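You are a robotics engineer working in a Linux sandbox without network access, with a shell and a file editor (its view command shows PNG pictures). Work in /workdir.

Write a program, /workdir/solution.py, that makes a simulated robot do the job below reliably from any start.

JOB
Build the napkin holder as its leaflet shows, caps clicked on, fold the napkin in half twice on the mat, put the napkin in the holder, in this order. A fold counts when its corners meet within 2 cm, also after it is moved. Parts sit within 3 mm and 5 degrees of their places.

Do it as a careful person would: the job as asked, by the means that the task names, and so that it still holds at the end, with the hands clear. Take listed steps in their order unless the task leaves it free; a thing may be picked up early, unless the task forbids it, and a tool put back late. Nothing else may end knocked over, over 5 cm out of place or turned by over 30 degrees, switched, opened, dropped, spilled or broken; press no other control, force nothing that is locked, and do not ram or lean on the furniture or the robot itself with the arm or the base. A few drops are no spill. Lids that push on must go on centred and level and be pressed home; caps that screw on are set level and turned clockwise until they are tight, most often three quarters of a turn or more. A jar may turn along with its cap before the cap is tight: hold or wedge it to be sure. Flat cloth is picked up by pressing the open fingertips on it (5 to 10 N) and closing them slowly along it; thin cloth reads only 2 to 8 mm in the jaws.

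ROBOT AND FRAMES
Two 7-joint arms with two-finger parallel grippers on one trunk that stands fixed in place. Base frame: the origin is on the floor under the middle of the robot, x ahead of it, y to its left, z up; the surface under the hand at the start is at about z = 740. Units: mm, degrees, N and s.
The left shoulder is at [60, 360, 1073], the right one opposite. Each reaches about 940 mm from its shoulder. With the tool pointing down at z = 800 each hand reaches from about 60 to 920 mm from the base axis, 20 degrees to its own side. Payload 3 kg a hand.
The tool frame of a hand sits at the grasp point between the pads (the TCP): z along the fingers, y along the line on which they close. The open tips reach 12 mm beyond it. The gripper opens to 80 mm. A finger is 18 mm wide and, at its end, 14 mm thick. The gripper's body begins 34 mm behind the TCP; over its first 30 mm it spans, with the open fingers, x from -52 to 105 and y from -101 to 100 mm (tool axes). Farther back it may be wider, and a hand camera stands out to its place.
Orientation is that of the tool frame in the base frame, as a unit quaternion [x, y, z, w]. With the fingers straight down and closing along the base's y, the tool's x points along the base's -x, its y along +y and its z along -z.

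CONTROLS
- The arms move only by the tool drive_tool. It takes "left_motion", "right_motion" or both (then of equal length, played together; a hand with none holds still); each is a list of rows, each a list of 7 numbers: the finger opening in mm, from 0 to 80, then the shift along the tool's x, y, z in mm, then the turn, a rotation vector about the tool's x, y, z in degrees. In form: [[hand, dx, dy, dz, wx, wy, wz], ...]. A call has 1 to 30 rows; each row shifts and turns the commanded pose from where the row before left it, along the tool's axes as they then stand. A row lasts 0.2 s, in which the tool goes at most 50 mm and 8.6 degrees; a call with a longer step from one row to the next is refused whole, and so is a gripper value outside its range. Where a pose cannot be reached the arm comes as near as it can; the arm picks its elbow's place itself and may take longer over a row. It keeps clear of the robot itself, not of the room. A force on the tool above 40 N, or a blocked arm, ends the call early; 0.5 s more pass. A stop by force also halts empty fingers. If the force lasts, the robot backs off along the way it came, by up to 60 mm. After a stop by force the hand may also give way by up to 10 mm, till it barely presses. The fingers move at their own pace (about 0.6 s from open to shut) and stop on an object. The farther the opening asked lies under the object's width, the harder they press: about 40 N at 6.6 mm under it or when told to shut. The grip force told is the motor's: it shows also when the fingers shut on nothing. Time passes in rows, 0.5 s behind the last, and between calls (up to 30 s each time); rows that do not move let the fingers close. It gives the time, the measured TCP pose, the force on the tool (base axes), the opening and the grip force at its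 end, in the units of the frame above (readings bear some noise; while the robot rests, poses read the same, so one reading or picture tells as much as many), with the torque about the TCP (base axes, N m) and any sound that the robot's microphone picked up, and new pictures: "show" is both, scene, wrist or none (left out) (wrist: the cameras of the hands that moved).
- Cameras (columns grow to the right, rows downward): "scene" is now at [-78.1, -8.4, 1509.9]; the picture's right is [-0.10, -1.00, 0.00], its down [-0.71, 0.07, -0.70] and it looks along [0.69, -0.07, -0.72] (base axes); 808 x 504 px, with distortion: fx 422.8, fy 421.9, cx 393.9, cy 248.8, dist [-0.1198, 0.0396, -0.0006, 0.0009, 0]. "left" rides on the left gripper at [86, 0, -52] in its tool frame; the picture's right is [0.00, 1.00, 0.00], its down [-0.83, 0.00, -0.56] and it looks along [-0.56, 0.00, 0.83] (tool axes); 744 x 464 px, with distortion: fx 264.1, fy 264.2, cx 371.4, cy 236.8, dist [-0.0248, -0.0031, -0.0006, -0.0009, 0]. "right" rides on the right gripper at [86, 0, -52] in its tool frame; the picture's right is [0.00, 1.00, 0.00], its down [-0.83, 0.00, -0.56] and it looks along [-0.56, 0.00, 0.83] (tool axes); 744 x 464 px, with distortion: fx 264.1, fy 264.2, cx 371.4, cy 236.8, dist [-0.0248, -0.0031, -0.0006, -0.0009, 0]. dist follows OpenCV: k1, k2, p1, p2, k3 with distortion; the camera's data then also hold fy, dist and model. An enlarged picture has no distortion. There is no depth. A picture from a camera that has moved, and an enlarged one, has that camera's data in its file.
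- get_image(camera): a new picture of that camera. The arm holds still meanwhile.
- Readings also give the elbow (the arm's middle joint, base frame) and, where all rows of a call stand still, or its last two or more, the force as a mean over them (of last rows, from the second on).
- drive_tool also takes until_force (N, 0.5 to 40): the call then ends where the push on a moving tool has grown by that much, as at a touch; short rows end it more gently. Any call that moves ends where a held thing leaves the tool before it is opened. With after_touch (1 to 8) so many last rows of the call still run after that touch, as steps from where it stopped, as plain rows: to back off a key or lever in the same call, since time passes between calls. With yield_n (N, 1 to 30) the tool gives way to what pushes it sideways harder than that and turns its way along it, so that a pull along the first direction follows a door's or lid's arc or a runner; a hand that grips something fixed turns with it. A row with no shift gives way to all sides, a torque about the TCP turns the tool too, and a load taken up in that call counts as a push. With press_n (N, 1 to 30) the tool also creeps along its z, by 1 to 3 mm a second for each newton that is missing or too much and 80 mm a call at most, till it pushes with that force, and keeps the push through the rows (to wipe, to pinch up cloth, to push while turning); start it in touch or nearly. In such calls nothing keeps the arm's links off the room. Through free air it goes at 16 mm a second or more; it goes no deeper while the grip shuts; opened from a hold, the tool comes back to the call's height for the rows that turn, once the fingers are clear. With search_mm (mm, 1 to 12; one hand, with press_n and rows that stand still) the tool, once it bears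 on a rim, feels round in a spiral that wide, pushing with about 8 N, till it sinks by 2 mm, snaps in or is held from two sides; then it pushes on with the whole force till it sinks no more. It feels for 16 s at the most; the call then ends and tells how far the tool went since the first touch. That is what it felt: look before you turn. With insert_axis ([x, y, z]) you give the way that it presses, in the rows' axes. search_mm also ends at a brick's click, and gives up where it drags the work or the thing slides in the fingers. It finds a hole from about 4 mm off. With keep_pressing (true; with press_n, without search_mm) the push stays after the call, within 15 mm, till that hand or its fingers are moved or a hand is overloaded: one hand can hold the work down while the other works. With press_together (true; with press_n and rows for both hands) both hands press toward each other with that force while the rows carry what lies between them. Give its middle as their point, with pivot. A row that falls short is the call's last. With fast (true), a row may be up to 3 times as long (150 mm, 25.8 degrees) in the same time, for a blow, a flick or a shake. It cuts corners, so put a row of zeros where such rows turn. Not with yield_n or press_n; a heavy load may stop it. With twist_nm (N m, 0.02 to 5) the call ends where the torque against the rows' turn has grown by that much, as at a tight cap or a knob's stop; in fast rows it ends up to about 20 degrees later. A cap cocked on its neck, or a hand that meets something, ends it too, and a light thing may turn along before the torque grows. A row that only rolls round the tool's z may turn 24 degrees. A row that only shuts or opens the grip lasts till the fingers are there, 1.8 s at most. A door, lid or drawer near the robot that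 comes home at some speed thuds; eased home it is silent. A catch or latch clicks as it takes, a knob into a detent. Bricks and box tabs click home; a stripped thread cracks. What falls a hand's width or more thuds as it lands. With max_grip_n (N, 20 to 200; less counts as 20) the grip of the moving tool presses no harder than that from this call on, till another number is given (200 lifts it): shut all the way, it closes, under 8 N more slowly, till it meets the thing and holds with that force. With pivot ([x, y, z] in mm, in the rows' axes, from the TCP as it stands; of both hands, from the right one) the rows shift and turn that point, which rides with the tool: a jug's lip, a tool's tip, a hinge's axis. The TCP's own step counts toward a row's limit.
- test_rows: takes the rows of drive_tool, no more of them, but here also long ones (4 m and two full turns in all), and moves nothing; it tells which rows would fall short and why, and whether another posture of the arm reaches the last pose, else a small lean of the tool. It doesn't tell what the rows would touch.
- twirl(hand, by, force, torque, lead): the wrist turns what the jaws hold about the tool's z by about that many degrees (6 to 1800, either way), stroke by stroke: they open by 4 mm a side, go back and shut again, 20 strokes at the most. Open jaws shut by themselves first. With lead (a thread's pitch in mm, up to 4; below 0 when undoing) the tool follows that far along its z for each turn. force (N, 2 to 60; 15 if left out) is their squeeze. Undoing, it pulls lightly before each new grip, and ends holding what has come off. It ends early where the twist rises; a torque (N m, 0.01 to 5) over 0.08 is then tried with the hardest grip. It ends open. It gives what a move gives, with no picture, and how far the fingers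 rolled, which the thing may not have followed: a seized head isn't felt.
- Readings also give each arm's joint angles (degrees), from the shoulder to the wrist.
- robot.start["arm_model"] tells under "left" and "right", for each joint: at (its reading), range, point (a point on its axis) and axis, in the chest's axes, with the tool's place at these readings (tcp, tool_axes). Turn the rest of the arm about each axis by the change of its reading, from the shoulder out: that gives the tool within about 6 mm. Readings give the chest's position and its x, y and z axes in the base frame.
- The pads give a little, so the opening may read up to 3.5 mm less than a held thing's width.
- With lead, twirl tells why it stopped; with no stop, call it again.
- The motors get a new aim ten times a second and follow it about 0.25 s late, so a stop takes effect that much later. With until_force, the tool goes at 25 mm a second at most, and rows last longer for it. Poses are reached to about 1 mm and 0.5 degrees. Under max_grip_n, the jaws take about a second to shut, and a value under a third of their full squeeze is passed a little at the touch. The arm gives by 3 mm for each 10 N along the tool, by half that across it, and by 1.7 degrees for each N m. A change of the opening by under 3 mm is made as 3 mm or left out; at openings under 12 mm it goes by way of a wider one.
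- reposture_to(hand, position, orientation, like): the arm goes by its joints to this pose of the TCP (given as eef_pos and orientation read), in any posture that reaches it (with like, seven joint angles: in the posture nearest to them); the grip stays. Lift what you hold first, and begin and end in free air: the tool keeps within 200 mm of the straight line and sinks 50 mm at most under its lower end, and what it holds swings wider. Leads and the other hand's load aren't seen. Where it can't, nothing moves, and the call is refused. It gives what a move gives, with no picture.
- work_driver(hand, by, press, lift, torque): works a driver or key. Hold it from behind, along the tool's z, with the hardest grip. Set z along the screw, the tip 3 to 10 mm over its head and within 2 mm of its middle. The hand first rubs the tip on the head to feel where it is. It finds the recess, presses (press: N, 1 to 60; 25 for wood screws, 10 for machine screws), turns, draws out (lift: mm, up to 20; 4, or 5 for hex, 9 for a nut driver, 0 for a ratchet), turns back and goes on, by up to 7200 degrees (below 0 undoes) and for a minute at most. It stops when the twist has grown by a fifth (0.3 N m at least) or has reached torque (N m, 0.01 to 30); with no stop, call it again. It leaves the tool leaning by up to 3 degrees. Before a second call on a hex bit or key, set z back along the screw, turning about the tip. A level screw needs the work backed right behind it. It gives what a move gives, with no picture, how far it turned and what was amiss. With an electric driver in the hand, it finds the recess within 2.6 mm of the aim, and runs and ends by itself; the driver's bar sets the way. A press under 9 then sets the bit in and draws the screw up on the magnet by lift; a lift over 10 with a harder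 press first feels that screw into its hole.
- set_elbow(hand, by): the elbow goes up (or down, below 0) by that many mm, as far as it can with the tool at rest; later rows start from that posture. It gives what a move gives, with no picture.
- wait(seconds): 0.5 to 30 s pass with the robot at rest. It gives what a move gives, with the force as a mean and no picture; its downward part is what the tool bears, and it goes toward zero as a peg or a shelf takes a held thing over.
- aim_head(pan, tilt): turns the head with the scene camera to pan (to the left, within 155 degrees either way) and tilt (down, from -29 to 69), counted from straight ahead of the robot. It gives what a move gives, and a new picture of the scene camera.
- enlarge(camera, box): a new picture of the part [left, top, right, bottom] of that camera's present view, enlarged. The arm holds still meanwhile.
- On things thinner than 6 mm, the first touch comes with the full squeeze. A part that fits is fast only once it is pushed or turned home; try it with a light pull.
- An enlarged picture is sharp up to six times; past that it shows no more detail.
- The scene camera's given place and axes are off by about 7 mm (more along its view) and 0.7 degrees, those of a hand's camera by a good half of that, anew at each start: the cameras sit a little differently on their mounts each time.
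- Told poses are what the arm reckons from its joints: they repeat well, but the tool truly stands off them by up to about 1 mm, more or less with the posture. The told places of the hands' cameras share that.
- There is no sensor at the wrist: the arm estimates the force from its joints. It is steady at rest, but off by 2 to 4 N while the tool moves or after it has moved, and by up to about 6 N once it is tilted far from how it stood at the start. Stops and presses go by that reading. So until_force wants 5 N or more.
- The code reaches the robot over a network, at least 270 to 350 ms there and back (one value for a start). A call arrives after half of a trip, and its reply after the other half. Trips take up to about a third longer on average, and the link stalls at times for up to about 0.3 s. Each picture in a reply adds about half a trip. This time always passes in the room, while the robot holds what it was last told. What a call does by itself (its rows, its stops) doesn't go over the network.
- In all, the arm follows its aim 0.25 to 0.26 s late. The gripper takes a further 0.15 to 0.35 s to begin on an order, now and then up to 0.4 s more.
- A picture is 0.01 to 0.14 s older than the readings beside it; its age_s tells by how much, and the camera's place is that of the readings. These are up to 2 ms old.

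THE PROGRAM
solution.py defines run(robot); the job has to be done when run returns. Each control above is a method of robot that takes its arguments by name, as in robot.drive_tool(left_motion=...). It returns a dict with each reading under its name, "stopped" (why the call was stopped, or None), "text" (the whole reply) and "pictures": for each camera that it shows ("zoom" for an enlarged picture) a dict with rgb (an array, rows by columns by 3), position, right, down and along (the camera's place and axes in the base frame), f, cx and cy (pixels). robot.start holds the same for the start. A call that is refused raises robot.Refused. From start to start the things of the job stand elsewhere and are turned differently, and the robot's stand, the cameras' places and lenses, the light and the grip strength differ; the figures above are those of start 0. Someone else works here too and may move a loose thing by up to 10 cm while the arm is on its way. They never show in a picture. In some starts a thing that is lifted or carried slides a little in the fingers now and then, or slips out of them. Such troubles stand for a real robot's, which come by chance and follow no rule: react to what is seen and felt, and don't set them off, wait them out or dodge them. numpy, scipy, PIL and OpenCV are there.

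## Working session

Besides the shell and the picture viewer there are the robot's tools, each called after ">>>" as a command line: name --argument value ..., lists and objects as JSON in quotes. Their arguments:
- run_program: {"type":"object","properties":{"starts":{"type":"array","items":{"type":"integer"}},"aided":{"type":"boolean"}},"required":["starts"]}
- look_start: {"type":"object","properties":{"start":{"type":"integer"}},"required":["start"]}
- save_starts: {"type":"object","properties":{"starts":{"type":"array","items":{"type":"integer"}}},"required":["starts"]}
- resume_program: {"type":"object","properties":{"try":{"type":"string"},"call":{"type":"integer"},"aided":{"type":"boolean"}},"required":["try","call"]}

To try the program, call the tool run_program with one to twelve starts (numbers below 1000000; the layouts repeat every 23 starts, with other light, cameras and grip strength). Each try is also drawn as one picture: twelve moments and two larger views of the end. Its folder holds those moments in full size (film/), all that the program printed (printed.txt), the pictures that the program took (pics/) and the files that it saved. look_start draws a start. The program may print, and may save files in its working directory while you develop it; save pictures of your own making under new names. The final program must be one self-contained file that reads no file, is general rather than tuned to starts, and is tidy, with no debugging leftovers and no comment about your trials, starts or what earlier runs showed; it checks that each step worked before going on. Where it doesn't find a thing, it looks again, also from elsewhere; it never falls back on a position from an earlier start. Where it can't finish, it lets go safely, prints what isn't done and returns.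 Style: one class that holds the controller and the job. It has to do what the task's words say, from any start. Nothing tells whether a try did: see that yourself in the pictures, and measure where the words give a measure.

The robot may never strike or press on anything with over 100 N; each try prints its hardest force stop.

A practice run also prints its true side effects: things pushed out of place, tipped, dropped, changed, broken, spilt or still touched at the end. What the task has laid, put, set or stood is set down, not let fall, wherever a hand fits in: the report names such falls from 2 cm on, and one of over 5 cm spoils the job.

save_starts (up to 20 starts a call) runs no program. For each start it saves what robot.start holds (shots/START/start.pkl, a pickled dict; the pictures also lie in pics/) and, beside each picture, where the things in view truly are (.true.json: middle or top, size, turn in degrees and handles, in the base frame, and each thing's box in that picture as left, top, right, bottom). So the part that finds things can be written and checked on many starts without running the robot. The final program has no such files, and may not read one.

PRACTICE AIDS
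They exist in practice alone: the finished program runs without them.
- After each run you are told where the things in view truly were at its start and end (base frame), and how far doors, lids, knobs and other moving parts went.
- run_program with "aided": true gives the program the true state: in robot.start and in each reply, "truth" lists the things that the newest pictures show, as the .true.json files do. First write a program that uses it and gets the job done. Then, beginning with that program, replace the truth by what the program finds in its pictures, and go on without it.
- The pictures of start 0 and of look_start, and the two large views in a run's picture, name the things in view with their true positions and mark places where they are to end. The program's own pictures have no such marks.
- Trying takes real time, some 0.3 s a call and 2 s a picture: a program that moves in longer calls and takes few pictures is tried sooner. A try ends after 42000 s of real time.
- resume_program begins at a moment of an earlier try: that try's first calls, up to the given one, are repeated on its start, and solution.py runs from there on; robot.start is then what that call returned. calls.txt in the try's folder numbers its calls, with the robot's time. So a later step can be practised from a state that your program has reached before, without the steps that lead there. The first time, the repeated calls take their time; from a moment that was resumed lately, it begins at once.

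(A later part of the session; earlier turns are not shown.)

View /workdir/v/a.png

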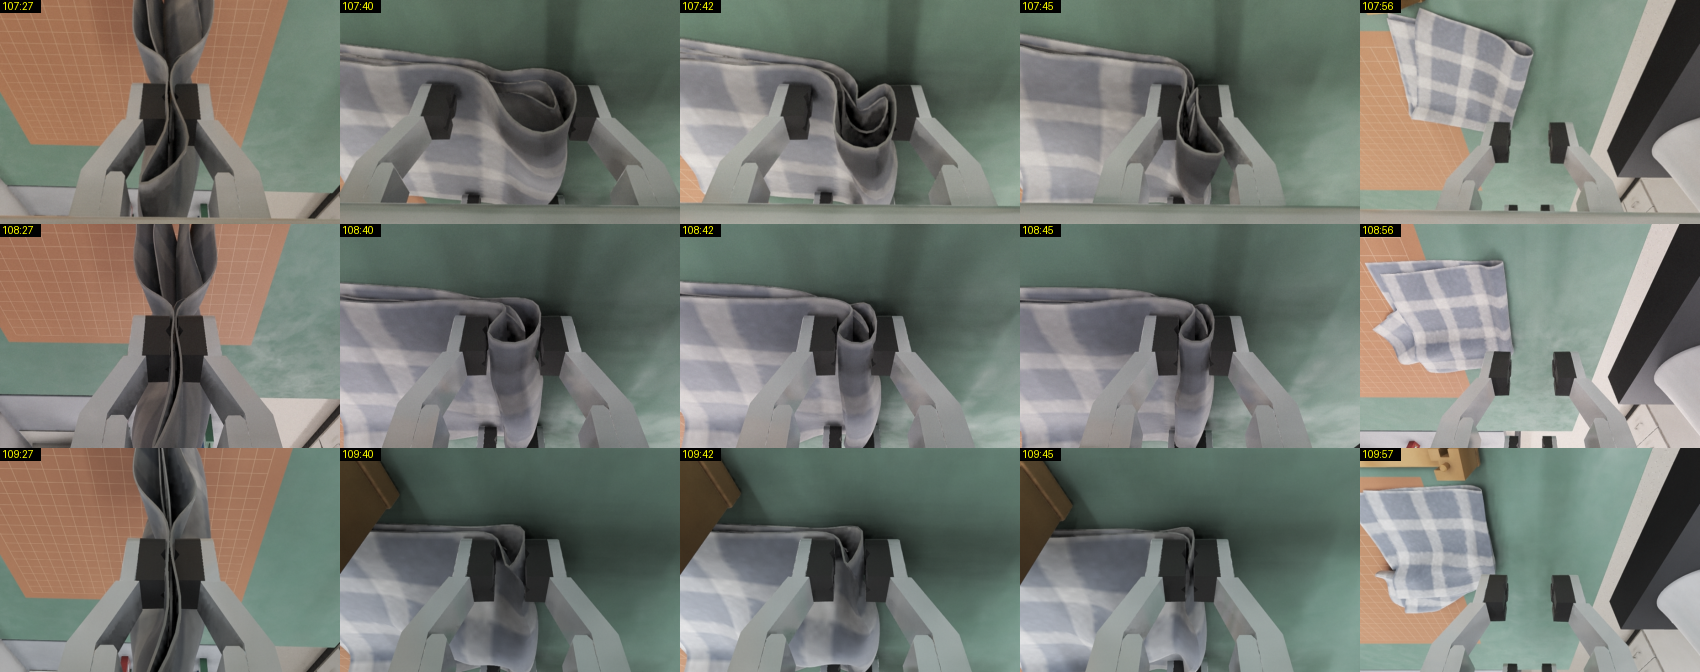

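```bash
cd /workdir && wc -l src/*.py dev/*.py && cat src/00_head.py src/34_napkin.py src/39_run.py
```

```text
    36 src/00_head.py
   126 src/10_geo.py
    91 src/20_cam.py
   232 src/25_models.py
   163 src/27_find.py
   111 src/28_arm.py
   321 src/30_job.py
   198 src/32_build.py
   210 src/34_napkin.py
    12 src/39_run.py
    34 dev/cloth.py
    23 dev/e1.py
    19 dev/e10.py
    39 dev/e11.py
    32 dev/e12.py
    41 dev/e13.py
    29 dev/e2.py
    11 dev/e3.py
    32 dev/e4.py
    16 dev/e5.py
    18 dev/e6.py
    18 dev/e7.py
    16 dev/e8.py
    16 dev/e9.py
    68 dev/lib.py
    26 dev/m1.py
    13 dev/m2.py
    13 dev/m3.py
    29 dev/nap.py
     7 dev/q.py
    45 dev/spy.py
    14 dev/x1.py
    17 dev/x10.py
    27 dev/x11.py
     9 dev/x12.py
    11 dev/x13.py
    12 dev/x14.py
    14 dev/x15.py
    16 dev/x16.py
    29 dev/x17.py
    24 dev/x18.py
    30 dev/x19.py
    16 dev/x2.py
    20 dev/x20.py
    41 dev/x21.py
    20 dev/x3.py
    28 dev/x4.py
    28 dev/x5.py
    32 dev/x6.py
    35 dev/x7.py
    25 dev/x8.py
    11 dev/x9.py
    37 dev/xl.py
  2541 total
"""Builds the napkin holder, folds the napkin twice on the mat and lays it in the holder."""
import functools
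import itertools
from collections import namedtuple

import cv2
import numpy as np
from scipy import ndimage
from scipy.spatial.transform import Rotation

HANDS = ('left', 'right')
SIDE = {'left': 1, 'right': -1}
DOWN = np.diag([-1.0, 1.0, -1.0])
TABLE, TABLE_FRONT, MAT_HALF = 740.0, 285.0, 205.0

# The kit, in mm. Heights count from the underside of each part.
BASE_HALF, FLOOR, POST_AT, POST_HALF, POST_TOP, PEG_TOP = 123.0, 8.0, 110.1, 12.0, 48.0, 56.0
PANEL_HALF, PANEL_THICK, PANEL_HIGH, RACK_FLOOR = 103.0, 6.0, 39.0, 4.0
CAP_RADIUS, CAP_SIDE, CAP_HIGH = 10.8, 11.0, 20.0

# Colours as (log R/B, log G*G/(R*B)), once the camera's cast is taken out.
COLOURS = {'table': (-0.09, 0.31), 'wood': (0.61, 0.17), 'mat': (0.60, -0.08),
           'blue': (-0.27, 0.13), 'white': (0.05, 0.01), 'check': (-0.18, -0.09)}

# The arms: limits of reach and wrist turn, and heights of the TCP.
MOST_STRETCH, MOST_TWIST = 705.0, 146.0
TRAVEL, HOVER = 900.0, 835.0

# Ways to take up the napkin and lay it down again. The jaws close from `opening` with `force` on the cloth and then
# read `least` or more. `path` leads to the release as (ahead, height): it starts shallow, so that the free edges
# trail instead of tucking under. `sweep` lays the crease over. The cloth then lies over `span` from the release.
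Pinch = namedtuple('Pinch', 'opening force least path sweep span')
FIRST_FOLD = Pinch(50, 7, 1.0, ((210, 178), (150, 148), (95, 92), (30, 32), (0, 20)), ((-20, 24), (-40, 45)), (-15, 152))
SECOND_FOLD = Pinch(80, 8, 2.2, ((190, 155), (135, 128), (86, 79), (30, 32), (0, 20)), ((-25, 24), (-50, 45)), (-35, 132))
CARRY = Pinch(80, 8, 3.0, ((170, 150), (120, 135), (78, 85), (30, 38), (0, 20)), ((-22, 24), (-28, 45)), (-54, 120))
INSET = 17.0

    # ------------------------------------------------------------ the napkin

    def see_napkin(self):
        """Measures the napkin's corners from above, and the first time also the mat."""
        for attempt in range(2):
            if self.napkin is None or attempt:
                spotted = (find_napkin(masked(view, grown(self.built_boxes(), 15)), (600, 200), (340, 480)) for view in self.overviews())
                self.napkin = next((found[0] for found in spotted if found), self.napkin)
            if self.napkin is None:
                break
            middle = self.napkin.mean(0)
            for view in self.views('left', middle - (40, 0, 0), heights=(1070,)):
                view = masked(view, grown(self.built_boxes(), 3))
                self.mat = find_mat(view) if self.mat is None else self.mat
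                found = find_napkin(view, middle[:2], 330)
                if found and self.mat is not None:
                    self.napkin = found[0]
                    return found[1]
        raise Trouble("the napkin isn't found")

    def sheets(self):
        """For each way to face the napkin: a frame in its middle with y along a mid line, and its half sizes."""
        for k in range(4):
            a, b, c, d = np.roll(self.napkin, k, 0)
            along, across = (b + c - a - d) / 2, (c + d - a - b) / 2
            yield frame(self.napkin.mean(0), spin(bearing(across) - 90)), norm(along) / 2, norm(across) / 2

    def room_for_cloth(self, outline):
        """How far an outline on the table keeps from the holder and from the table's rim."""
        points = (outline + (np.roll(outline, -1, 0) - outline) * np.linspace(0, 1, 7)[:-1, None, None]).reshape(-1, 3)
        holder = np.abs(apply(inverse(self.holder), points)[:, :2]).max(1).min() - BASE_HALF
        return min(holder, outline[:, 0].min() - TABLE_FRONT, self.mat[1, 3] + MAT_HALF + 100 - outline[:, 1].max())

    def plan_press(self, hand, spots, motions, obstacles):
        """The cost and pose for a hand to press on one of these spots, the first being best, and follow the motions."""
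        options = []
        for (rank, spot), lean, yaw in itertools.product(enumerate(spots), (0, 10, 20, 28), range(-180, 180, 30)):
            pose = tool(at(spot, TABLE + 14 + 0.4 * lean), yaw, lean, bearing(spot - shoulder(hand)))
            effort = max(strain(hand, motion @ pose) for motion in (motions[0], motions[-1]))
            options.append((rank + lean / 5 + effort / 5 + abs(twist(hand, motions[len(motions) // 2] @ pose)) / 100, pose))
        return cheapest(options, lambda pose: max(crowding(motion @ pose, 20, obstacles) + strain(hand, motion @ pose) / 50
                                                  for motion in motions), enough=4)

    def plan_pinch(self, pinch):
        """Where to pinch the next crease, and how to slide the napkin first if the hands can't get at it.
        Returns the crease's frame, half the distance of the hands, and the hands' ways for sliding or None."""
        obstacles, options = self.obstacles(), []
        room = min(self.room_for_cloth(self.napkin), 12) - 2
        for sheet, length, width in self.sheets():
            for angle in range(-100, 101, 10):
                yaw = wrap(yaw_of(sheet) + angle)
                if width > 1.5 * length or abs(yaw) > 45:
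                    continue
                for dx, dy in itertools.product(range(-300, 61, 20), range(-120, 121, 20)):
                    distance = pair_distance(frame(sheet[:3, 3] + (dx, dy, 0), spin(yaw)), width - INSET)
                    effort = 3 + abs(angle) / 15 + np.hypot(dx, dy) / 60 + (max(0, distance - 735) / 15) ** 2
                    if distance < 765:
                        options.append(((yaw / 25) ** 2 + effort * any((angle, dx, dy)),
                                        dict(sheet=sheet, length=length, width=width, angle=angle, shift=vec(dx, dy, 0))))

        def extra_cost(option):
            sheet, length, width = option['sheet'], option['length'], option['width']
            motions = slide(sheet[:3, 3], option['shift'], option['angle'])
            cost = pair_cost(hand_pair(motions[-1] @ sheet, width - INSET, 13), pinch.opening, obstacles)
            if cost == np.inf or not (option['angle'] or option['shift'].any()):
                return cost
            if any(self.room_for_cloth(apply(motion, self.napkin)) < room for motion in motions):
                return np.inf
            option['ways'] = {}
            for hand in HANDS:
                if self.folds:
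                    end = np.sign(sheet[1, 0]) * SIDE[hand]
                    spots = [(end * (length - inset), 0, 0) for inset in (30, 55)]
                else:
                    spots = [(25 - length, SIDE[hand] * (width - inset), 0) for inset in (25, 55, 85)]
                effort, pose = self.plan_press(hand, apply(sheet, spots), motions, obstacles)
                if pose is None:
                    return np.inf
                cost, option['ways'][hand] = cost + effort, [motion @ pose for motion in motions]
            return cost

        _, option = cheapest(options, extra_cost, enough=6)
        if option is None:
            corner, middle = min(self.napkin, key=lambda corner: corner[0]), self.napkin.mean(0)
            motions = slide(middle, vec(min(380 - corner[0], -20), np.clip(self.mat[1, 3] + 30 - middle[1], -80, 80), 0), 0)
            _, pose = self.plan_press('left', [corner + 40 * unit(middle - corner)], motions, obstacles)
            if pose is None or corner[0] < 340:
                raise Trouble("the hands can't get at the napkin")
            return None, None, {'left': [motion @ pose for motion in motions]}
        return option['sheet'], option['width'] - INSET, option.get('ways')

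    def hover_over_napkin(self, poses, opening):
        """Brings the hands over these poses. Returns whether the napkin still lies where it was measured."""
        self.grip = dict.fromkeys(HANDS, float(opening))
        self.travel({hand: raised(pose, HOVER + 15) for hand, pose in poses.items()})
        others = {hand: moved_boxes(self.pose(other), hand_boxes(opening)) for hand, other in zip(HANDS, HANDS[::-1])}
        return all(napkin_lies_at(masked(self.look(hand), grown(self.built_boxes() + others[hand], 5)), self.napkin) for hand in poses)

    def drag(self, ways):
        """Slides the napkin with the fingertips pressed on it."""
        if not self.hover_over_napkin({hand: way[0] for hand, way in ways.items()}, 20):
            return
        self.move({hand: [shifted(way[0], (0, 0, 25)), shifted(way[0], (0, 0, 3))] for hand, way in ways.items()}, step=20)
        self.hold_still(ways, 5, press_n=4)
        self.drive({hand: [raised(pose, self.pose(hand)[2, 3]) for pose in way[1:]] for hand, way in ways.items()}, step=20, press_n=4)
        self.napkin = apply(ways['left'][-1] @ inverse(ways['left'][0]), self.napkin)
        self.rise(HANDS, 860)

    def path_cost(self, release, half, way, pinch, obstacles):
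        return max(pair_cost(hand_pair(release, half, height, way * ahead), 80 if height < 25 and not ahead else 26, obstacles)
                   for ahead, height in pinch.path + pinch.sweep)

    def plan_stow(self, half, way):
        """The cost and the frame for releasing the napkin in the holder, with its free edge to this side."""
        obstacles = self.obstacles()
        obstacles = obstacles[obstacles[:, 2] > TABLE + FLOOR + 10]
        releases = [self.holder @ frame((0, 0, FLOOR), spin(yaw)) @ frame((-way * sum(CARRY.span) / 2, 0, 0)) for yaw in range(0, 360, 90)]
        release = min(releases, key=lambda release: abs(yaw_of(release)))
        return max(pair_cost(hand_pair(release, half, height, way * ahead), 26, obstacles) for ahead, height in CARRY.path + CARRY.sweep), release

    def plan_lay(self, half, pinch):
        """Where on the mat to release the folded napkin, to which side of the hands it is to lie, and its outline there."""
        obstacles, options = self.obstacles(), []
        near, far = pinch.span
        for way, yaw in itertools.product((1, -1), range(-50, 51, 10)):
            later = min(self.plan_stow(half, way)[0], 100) + (yaw / 30) ** 2 if pinch is SECOND_FOLD else ((abs(yaw) - 25) / 20) ** 2
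            for x, y in itertools.product(range(-130, 131, 10), repeat=2):
                release = frame(apply(self.mat, (x, y, 0)), spin(yaw)) @ frame((-way * (near + far) / 2, 0, 0))
                outline = apply(release, [(way * ahead, way * side * (half + INSET), 0) for ahead, side in ((near, -1), (far, -1), (far, 1), (near, 1))])
                overhang = np.abs(apply(inverse(self.mat), outline)[:, :2]).max() - MAT_HALF
                distance = pair_distance(release, half, -way * 15)
                if overhang < 25 and (distance < 762 or pinch is FIRST_FOLD):
                    cost = (max(0, overhang + 8) / 6) ** 2 + (max(0, distance - 740) / 15) ** 2 + distance / 200
                    cost += (max(0, pair_distance(release, half, way * pinch.path[0][0]) - 760) / 40) ** 2
                    options.append((later + cost, (release, way, outline)))

        def extra_cost(option):
            release, way, outline = option
            trail = outline + np.outer((0, 1, 1, 0), release[:3, 0] * way * (pinch.path[0][0] - far))
            room = self.room_for_cloth(trail)
            return np.inf if room < 12 else self.path_cost(release, half, way, pinch, obstacles) + (max(0, 35 - room) / 10) ** 2

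        _, option = cheapest(options, extra_cost, enough=30)
        if option is None:
            raise Trouble('there is no room on the mat')
        return option

    def pinch_up(self, grip, half, pinch):
        """Presses the open jaws on the napkin and closes them slowly."""
        poses = hand_pair(grip, half, 16)
        self.move({hand: [shifted(pose, (0, 0, 20)), pose] for hand, pose in poses.items()}, step=20, tolerance=2.5)
        steps = round(pinch.opening / 4.3)
        rows = [[opening] + [0] * 6 for opening in [pinch.opening] * 6 + np.linspace(pinch.opening, 0, steps + 1)[1:].tolist() + [0, 0]]
        self.call('drive_tool', left_motion=rows, right_motion=rows, press_n=pinch.force)
        self.grip = dict.fromkeys(HANDS, 0.0)

    def move_pair(self, stations, half, **options):
        """Takes both hands through stations of (frame on the table, ahead, height)."""
        pairs = [hand_pair(grip, half, height, ahead) for grip, ahead, height in stations]
        self.move({hand: [pair[hand] for pair in pairs] for hand in HANDS}, **options)

    def lift_cloth(self, grip, half, goal):
        """Lifts the pinched napkin till it hangs free, and carries it over the goal."""
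        self.move_pair([(grip, 0, 110), (grip, 0, 250)], half, step=15, tolerance=6)
        motions = slide(grip[:3, 3], at(goal[:3, 3] - grip[:3, 3], 0), wrap(yaw_of(goal) - yaw_of(grip)))
        self.move_pair([(motion @ grip, 0, 250) for motion in motions[1:]], half, step=18, tolerance=6)

    def lay_cloth(self, release, half, way, pinch):
        """Lowers the hanging napkin while drawing back, so that it lies down flat, and lets go."""
        path, sweep = ([(release, way * ahead, height) for ahead, height in part] for part in (pinch.path, pinch.sweep))
        self.move_pair(path[:1], half, step=15, tolerance=3)
        self.hold_still(HANDS, 3)
        self.move_pair(path[1:], half, step=12)
        self.set_grip(HANDS, 26)
        self.move_pair(sweep, half, step=8)
        self.rise(HANDS, 870)

    def fold(self):
        pinch = (FIRST_FOLD, SECOND_FOLD)[self.folds]
        for _ in range(6):
            self.see_napkin()
            grip, half, ways = self.plan_pinch(pinch)
            if ways:
                self.drag(ways)
            elif self.hover_over_napkin(hand_pair(grip, half, 0), pinch.opening):
                break
        else:
            raise Trouble("the napkin can't be brought within reach")
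        release, way, outline = self.plan_lay(half, pinch)
        self.pinch_up(grip, half, pinch)
        self.lift_cloth(grip, half, release @ frame((way * pinch.path[0][0], 0, 0)))
        self.lay_cloth(release, half, way, pinch)
        self.napkin, self.crease = outline, -way * release[:3, 0]
        self.folds += 1

    def stow(self):
        """Takes the folded napkin by its last crease and lays it into the holder."""
        for _ in range(4):
            self.see_napkin()
            sheet, length, width = max((s for s in self.sheets() if s[0][0, 0] > 0), key=lambda s: abs(s[0][:3, 0] @ self.crease))
            half, way = max(width - INSET, 66), -np.sign(sheet[:3, 0] @ self.crease)
            grip = sheet @ frame((-way * (length - 22), 0, 0))
            if self.hover_over_napkin(hand_pair(grip, half, 0), CARRY.opening):
                break
        _, release = self.plan_stow(half, way)
        self.pinch_up(grip, half, CARRY)
        self.lift_cloth(grip, half, release @ frame((way * CARRY.path[0][0], 0, 0)))
        self.lay_cloth(release, half, way, CARRY)
        self.stowed = True

    def run(self):
        try:
            self.survey()
            self.build()
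        except (Trouble, self.robot.Refused) as trouble:
            print('Not finished:', trouble)
        self.park(*HANDS)


def run(robot):
    NapkinJob(robot).run()
```

```bash
cd /workdir && cat dev/xl.py dev/x21.py dev/q.py dev/nap.py dev/spy.py dev/m3.py dev.sh mk.sh; tail -20 dev/results.txt
```

```text
STATES = {83: 62, 69: 63, 70: 65, 68: 65, 89: 72, 71: 52, 81: 61, 74: 51}
I = lambda a: np.round(a).astype(int)
def corners(job, g):
    job.call('get_image', camera='scene'); t = things(job, 'napkin')[0]; job.top = t['top_z'] - TABLE; return apply(inverse(g), np.array(t['own_corners'], float))
def jaws(job, gs, F, hands=HANDS):
    r = job.call('drive_tool', **{h + '_motion': [[float(g)] + [0] * 6 for g in gs] for h in hands}, **({'press_n': F} if F else {})); job.grip.update(dict.fromkeys(hands, float(gs[-1])))
    if r['stopped']: job.stops = getattr(job, 'stops', '') + ' STOP(%s)' % r['stopped'][:25]
    return r
def pair(job, grip, half, path, step=15, **k):
    """path of (ahead, height[, pitch]); pitch > 0 lowers the finger on the +x side"""
    def pose(h, a, z, p=0):
        P = hand_pair(grip, half, z, a)[h]; return frame(P[:3, 3], turn(grip[:3, 1] * p) @ P[:3, :3])
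    return job.drive({h: [pose(h, *s) for s in path] for h in HANDS}, step=step, **k)
def ramp(a, b, rate=4.2): return list(np.linspace(a, b, max(1, round(abs(a - b) / rate)) + 1)[1:])
def tilt(job, grip): return ' '.join('%.2f' % np.degrees(-job.pose(h)[2, 1] * np.sign(job.pose(h)[:3, 1] @ grip[:3, 0])) for h in HANDS)
def begin():
    v, name = variant(); job = _JOB[0]; restore(job, '031_start%d' % v['s'], STATES[v['s']]); base, half = hands_frame(job); C = corners(job, base)
    free = np.sign(C[0, 1]); i1, i2 = v.get('ins', (17, 17)); half = (166 - i1 - i2) / 2
    a, b = C[C[:, 0] > C[:, 0].mean()].mean(0), C[C[:, 0] < C[:, 0].mean()].mean(0)
    grip = base @ frame(at((a + b) / 2, 0), spin(bearing(a - b))) @ frame((v.get('dx', 0), -free * (i1 + half), 0))
    return v, name, grip, half, 'left' if free > 0 else 'right'
def spread(Z): return max(norm(a - b) for a in Z for b in Z)
def lays(job, half, tests, fh, way=1):
    g = frame((450, 235, TABLE))
    for n, (pitch, kind) in enumerate(tests):
        P = lambda path, s: pair(job, g, half, [(a, z, -p) for a, z, p in path], s)
        P([(200, 220, pitch)], 20); job.hold_still(HANDS, 4); Z = corners(job, g); h = job.pose('left')[2, 3] - TABLE - Z[:, 2]; job.call('enlarge', camera=fh, box=[222, 200, 522, 398])
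        H = float(np.median(h)); e = min(pitch, 22)
        path = {'long': [(H + 123, H + 2, pitch), (H + 53, H - 20, pitch), (H - 17, H - 38, pitch), (85, 85, min(pitch, 45)), (30, 40, e), (0, 24, e)],
                'short': [(H + 22, H + 7, pitch), (H - 23, H - 20, pitch), (85, 85, min(pitch, 45)), (30, 40, e), (0, 24, e)]}[kind]
        P([(path[0][0], 205, pitch), path[0]], 20); job.hold_still(HANDS, 4); P(path[1:], 12); Z = corners(job, g)
        result('   ', pitch, kind, 'H', I(h), 'lay', I(Z[:, 0]), I(Z[:, 1]), 'e%d' % spread(Z), 'w', job.width('left'), job.width('right'))
        if n + 1 < len(tests): P([(60, 110, e), (110, 210, e)], 20)
def one(job, hands, grip, half, z, p=0.2, step=5):
    def pose(h):
        P = hand_pair(grip, half, z, 0)[h]; return frame(P[:3, 3], turn(grip[:3, 1] * p) @ P[:3, :3])
    job.drive({h: [pose(h)] for h in hands}, step=step)
def press2(job, ends, F, n=None, pre=2):
    n = n or max(1, round(max(abs(job.grip[h] - e) for h, e in ends.items()) / 4.2))
    rows = {h + '_motion': [[float(g)] + [0] * 6 for g in [job.grip[h]] * pre + list(np.linspace(job.grip[h], e, n + 1)[1:]) + [e]] for h, e in ends.items()}
    r = job.call('drive_tool', **rows, press_n=F, keep_pressing=True); job.grip.update({h: float(e) for h, e in ends.items()})
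    if r['stopped']: job.stops = getattr(job, 'stops', '') + ' STOP(%s)' % r['stopped'][:25]
def finish(job, half, fh, ch, dz, grip, v):
    def P(path, step, g): job.drive({ch: [hand_pair(g, half, z + dz, a)[ch] for a, z in path], fh: [hand_pair(g, half, z, a)[fh] for a, z in path]}, step=step)
    P([(0, 110), (0, 200)], 18, grip); g = frame((440, 235, TABLE)); P([(200, 190)], 20, g); job.hold_still(HANDS, 4); Z = corners(job, g); h = job.pose(fh)[2, 3] - TABLE - Z[:, 2]; H = float(np.median(h))
    job.call('enlarge', camera=fh, box=[272, 230, 472, 455])
    path = [(H + 100, H + 2), (H + 40, H - 18), (H - 17, H - 38), (70, 72), (30, 36), (0, 20)]
    P([(path[0][0], 185), path[0]], 20, g); job.hold_still(HANDS, 4); P(path[1:], 12, g)
    if dz: job.drive({ch: [hand_pair(g, half, 22, -dz)[ch]]}, step=8)
    job.set_grip(HANDS, 26); dz = 0; P([(-40, 25), (-65, 45), (-65, 130)], 8, g); Z = corners(job, g)
    result('    H', I(h), 'end', I(Z[:, 0]), I(Z[:, 1]), 'e%d' % spread(Z), 'top', job.top)
def main(job):
    v, name, grip, half, fh = begin(); F = v.get('F', 7); op, gap = v.get('seed', (38, 14)); job.grip = dict.fromkeys(HANDS, float(op)); out = [name, '|']
    ch = 'left' if fh == 'right' else 'right'
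    def show(tag): out.extend([tag, I(corners(job, grip)[:, 0])]); v.get('pics') and job.call('enlarge', camera=fh, box=[172, 230, 572, 455])
    pair(job, grip, half, [(0, 35), (0, 19)], 25); one(job, HANDS, grip, half, 16)
    press2(job, {ch: gap, fh: gap}, F, pre=5)
    for h, o in ((ch, v['oc']), (fh, v['of'])):
        job.drive({h: [shifted(job.pose(h), (0, 0, 10))]}, step=5); jaws(job, [o] * 3, 0, [h]); one(job, [h], grip, half, 16); press2(job, {h: o}, F, pre=3)
    press2(job, {ch: 12, fh: max(12, v['of'] - v['oc'] + 12)}, F); show('mid')
    one(job, [ch], grip, half, 19); jaws(job, [0] * 3, 0, [ch])
    if v['lc']: one(job, [ch], grip, half, v['lc']); show('lift')
    if job.grip[fh] > 12: press2(job, {fh: 12}, F)
    one(job, [fh], grip, half, 18); jaws(job, [v.get('fin', 0)] * 3, 0, [fh])
    show('shut'); out += [job.width(fh), job.width(ch)]; result(*out, getattr(job, 'stops', ''))
    finish(job, half, fh, ch, (v['of'] - v['oc']) / 2, grip, v)
    for t in v.get('c', ()): carry(job, half, fh, **t)
def carry(job, half, fh, d=62, op=80, p=3, F=7, lift=0):
    g0 = frame((440, 235, TABLE)); Z = corners(job, g0); out = np.array(things(job, 'napkin')[0]['corners'], float); out = apply(inverse(g0), np.c_[out[:, :2], np.full(4, TABLE)])
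    a, b = sorted(sorted(out, key=lambda c: c[0])[:2], key=lambda c: c[1]); g = g0 @ frame(at((a + b) / 2, 0), spin(bearing(b - a) - 90)) @ frame((d - op / 2, 0, 0)); job.grip = dict.fromkeys(HANDS, float(op))
    Z0 = corners(job, g); shot = lambda: job.call('enlarge', camera=fh, box=[172, 230, 572, 455])
    pair(job, g, half, [(0, 60, -p), (0, 19, -p)], 25); pair(job, g, half, [(0, 17, -p)], 5); press2(job, dict.fromkeys(HANDS, d * 0.6), F, pre=5); shot()
    press2(job, dict.fromkeys(HANDS, 14), F); shot(); pair(job, g, half, [(0, 17 + lift)], 5); jaws(job, [0] * 3, 0); shot(); w = job.width('left'), job.width('right')
    pair(job, g, half, [(20, 110), (40, 200)], 18); g = g0; pair(job, g, half, [(200, 190)], 20); job.hold_still(HANDS, 4); Z = corners(job, g); h = job.pose(fh)[2, 3] - TABLE - Z[:, 2]; H = float(np.median(h))
    path = [(H + 100, H + 2), (H + 40, H - 18), (H - 17, H - 38), (70, 72), (30, 36), (0, 20)]
    pair(job, g, half, [(path[0][0], 185), path[0]], 20); job.hold_still(HANDS, 4); pair(job, g, half, path[1:], 12)
    job.set_grip(HANDS, 26); pair(job, g, half, [(-40, 25), (-65, 45), (-65, 130)], 8); Z = corners(job, g); job.call('enlarge', camera=fh, box=[122, 130, 622, 460])
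    result('    carry', d, op, p, 'len', I(Z0[:, 0].mean() + d - op / 2), w, 'H', I(h), 'end', I(Z[:, 0]), I(Z[:, 1]), 'e%d' % spread(Z), 'top', job.top, things(job, 'napkin')[0]['lies_open'])
def variant():
    import fcntl
    with open('/workdir/dev/queue.txt', 'r+') as f:
        fcntl.flock(f, fcntl.LOCK_EX); L = f.read().split('\n'); f.seek(0); f.truncate(); f.write('\n'.join(L[1:]))
    note('VARIANT', L[0]); return eval('dict(%s)' % L[0]), L[0]
def result(*a):
    with open('/workdir/dev/results.txt', 'a') as f: print(*a, file=f)
def nap_truth(job, tag, rel=False):
    t = things(job, 'napkin')
    if not t: return note('  NAP', tag, 'unseen')
    t = t[0]; C = np.array(t['own_corners'])
    D = [norm(C[i] - C[j]) for i, j in ((0, 1), (1, 2), (2, 3), (3, 0), (0, 2), (1, 3))]
    if rel:
        l, r = job.pose('left')[:3, 3], job.pose('right')[:3, 3]
        C = apply(inverse(frame(at((l + r) / 2, TABLE), spin(bearing(l - r) - 90))), C)
        tag += ' h%d w%.1f/%.1f' % (l[2] - TABLE, job.width('left'), job.width('right'))
    note('  NAP', tag, ' '.join('%d,%d,%d' % tuple(np.round(c)) for c in C), 'top', int(t['top_z'] - TABLE), 'D', np.round(D).astype(int))
    return C
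def peek(job, tag):
    job.call('get_image', camera='scene'); return nap_truth(job, tag, True)
def watch(job):
    see = job.see_napkin
    def see_napkin():
        s = see(); note('  SEEN straight %.2f' % s, 'sides', [round(norm(b - a)) for a, b in sides_of(job.napkin)]); nap_truth(job, 'see%d' % job.folds); return s
    job.see_napkin = see_napkin
    obstacles = job.obstacles
    def obs(but=None):
        keep = job.seated, job.capped; job.seated = job.capped = {0, 1, 2, 3}
        r = obstacles(but); job.seated, job.capped = keep; return r
    job.obstacles = obs
def hands_frame(job):
    l, r = job.pose('left')[:3, 3], job.pose('right')[:3, 3]
    return frame(at((l + r) / 2, TABLE), spin(bearing(l - r) - 90)), norm(l - r) / 2
def both(job, grip, half, path, step=15, **k):
    return job.drive({h: [hand_pair(grip, half, z, a)[h] for a, z in path] for h in HANDS}, step=step, **k)
def shot(job, h='right', box=(172, 150, 572, 430)): job.call('enlarge', camera=h, box=list(box))


# ---- development spy
import sys as _sys, pickle as _pickle, traceback as _tb, time as _time
np.set_printoptions(precision=2, suppress=True, linewidth=220)
_LOG = []; _JOB = []; _TXT = open('spy.txt', 'w')
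def note(*a): print('#%d' % len(_LOG), *a, file=_TXT, flush=True)
class Spy:
    def __init__(s, r): s._r = r; s.start = r.start; s.Refused = r.Refused; s.truth = r.start.get('truth')
    def __getattr__(s, name):
        def f(**k):
            r = getattr(s._r, name)(**k)
            st = [fr.name for fr in _tb.extract_stack()[:-1] if fr.name not in ('call', '<genexpr>', '<lambda>', 'run', '<module>', 'persist')]
            d = {a: b for a, b in r.items() if a != 'pictures'}
            d['cams'] = {c: {a: b for a, b in p.items() if a != 'rgb'} for c, p in (r.get('pictures') or {}).items()}
            d['state'] = _pickle.dumps({a: b for a, b in vars(_JOB[0]).items() if a not in ('robot', 'reading', 'dev') and not callable(b)})
            _LOG.append((name, k, d, st[-4:]))
            if r.get('truth'): s.truth = r['truth']
            hs = [h for h in HANDS if h + '_motion' in k or k.get('camera') == h]
            o = ' '.join('%s=%s' % (a, b) for a, b in k.items() if 'motion' not in a and a != 'insert_axis')
            note('>'.join([x for x in st if x not in ('drive', 'move', 'look', 'hold_still')][-2:]), o, *['%s %s w%.1f F%s' % (h[0], r[h + '_eef_pos'], r[h + '_width'], np.round(r[h + '_contact_force']).astype(int).tolist()) for h in hs if h + '_eef_pos' in r], *(['STOP', r['stopped']] if r.get('stopped') else []), *(['HEARD', r['heard']] if r.get('heard') else []))
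            return r
        return f
_track = track
def track(view, outline, pose, spans, tilt=0.0):
    P, sup = _track(view, outline, pose, spans, tilt)
    caller = _sys._getframe(1).f_code.co_name
    if caller not in ('caps_in', 'see_panels'):
        e = inverse(pose) @ P; note('   track', caller, 'sup %.2f' % sup, 'step', np.r_[e[:3, 3], rotvec_of(e[:3, :3])])
    return P, sup
_Trouble_init = Trouble.__init__
def _ti(self, *a): Exception.__init__(self, *a); note('   TROUBLE', *a)
Trouble.__init__ = _ti
def run(robot):
    job = NapkinJob(Spy(robot)); _pickle.dump({a: b for a, b in robot.start.items() if a != 'pictures'}, open('start.pkl', 'wb'))
    _JOB.append(job)
    try:
        (main if 'main' in globals() else NapkinJob.run)(job)
    except Exception:
        print(_tb.format_exc()[-900:])
    _pickle.dump(_LOG, open('log.pkl', 'wb'))
    print('calls', len(_LOG), 'time %.0f' % job.reading['time'])
def restore(job, run, call):
    L = _pickle.load(open('/workdir/runs/%s/log.pkl' % run, 'rb')); vars(job).update(_pickle.loads(L[call - 1][2]['state']))
def things(job, name): return [t for t in job.robot.truth if t['name'] == name and 'centre' in t]
def peeks(job):
    pinch, mp = job.pinch_up, job.move_pair
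    def pinch_up(*a): pinch(*a); peek(job, 'pinched')
    def move_pair(st, half, **k):
        mp(st, half, **k)
        tag = {(1, 15): 'hang', (4, 12): 'laid', (2, 8): 'swept'}.get((len(st), k.get('step')))
        if tag: shot(job); peek(job, tag)
    job.pinch_up, job.move_pair = pinch_up, move_pair
def main(job):
    watch(job); peeks(job)
    for hand in HANDS: job.measure_holder(hand)
    job.fold(); job.fold(); job.stow()
    job.park('right'); next(job.views('left', job.holder[:3, 3])); C = nap_truth(job, 'end'); note('  NAP in holder', np.abs(apply(inverse(job.holder), things(job, 'napkin')[0]['corners'])[:, :2]).max())
#!/bin/bash
cd /workdir; cat src/*.py dev/spy.py "$@" > solution.py; python -m py_compile solution.py
#!/bin/bash
cat "$@" > /workdir/solution.py
s=70,dx=1,oc=47,of=80,lc=78,c=[dict(d=62)] | mid [ 142 -136 -134  135] lift [ 141 -134 -133  133] shut [ 118 -118 -117  111] 3.8 3.4 
    H [131 128 123 121] end [105  97  92  99] [ -97  -99 -102  -96] e13 top 18.0
    carry 62 80 3 len 157 (7.9, 7.7) H [130 128 130 107] end [ 99 100  97  59] [-100 -101 -106 -111] e42 top 29.0 0.27
s=83,dx=1,oc=47,of=80,lc=78,c=[dict(d=38,op=56)] | mid [ 142 -137 -135  135] lift [ 138 -136 -134  132] shut [ 127 -114 -116  115] 3.8 4.2 
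    H [145 128 124 120] end [132 114 107 113] [-70 -81 -84 -76] e28 top 22.0
    carry 38 56 3 len 161 (5.1, 13.4) H [189 189 165 146] end [181 127 135 122] [ 29  33 -76 -62] e114 top 24.0 0.31
s=68,dx=1,oc=47,of=80,lc=78,c=[dict(d=24,op=44)] | mid [ 142 -134 -133  134] lift [ 141 -135 -135  133] shut [ 125 -114 -113  114] 3.6 1.8 
    H [148 129 125 122] end [126 112 104  90] [-82 -91 -94 -97] e39 top 26.0
    carry 24 44 3 len 163 (1.8, 3.6) H [189 190 182 145] end [141 102 167 133] [108  80 -63 -70] e178 top 36.0 0.33
```

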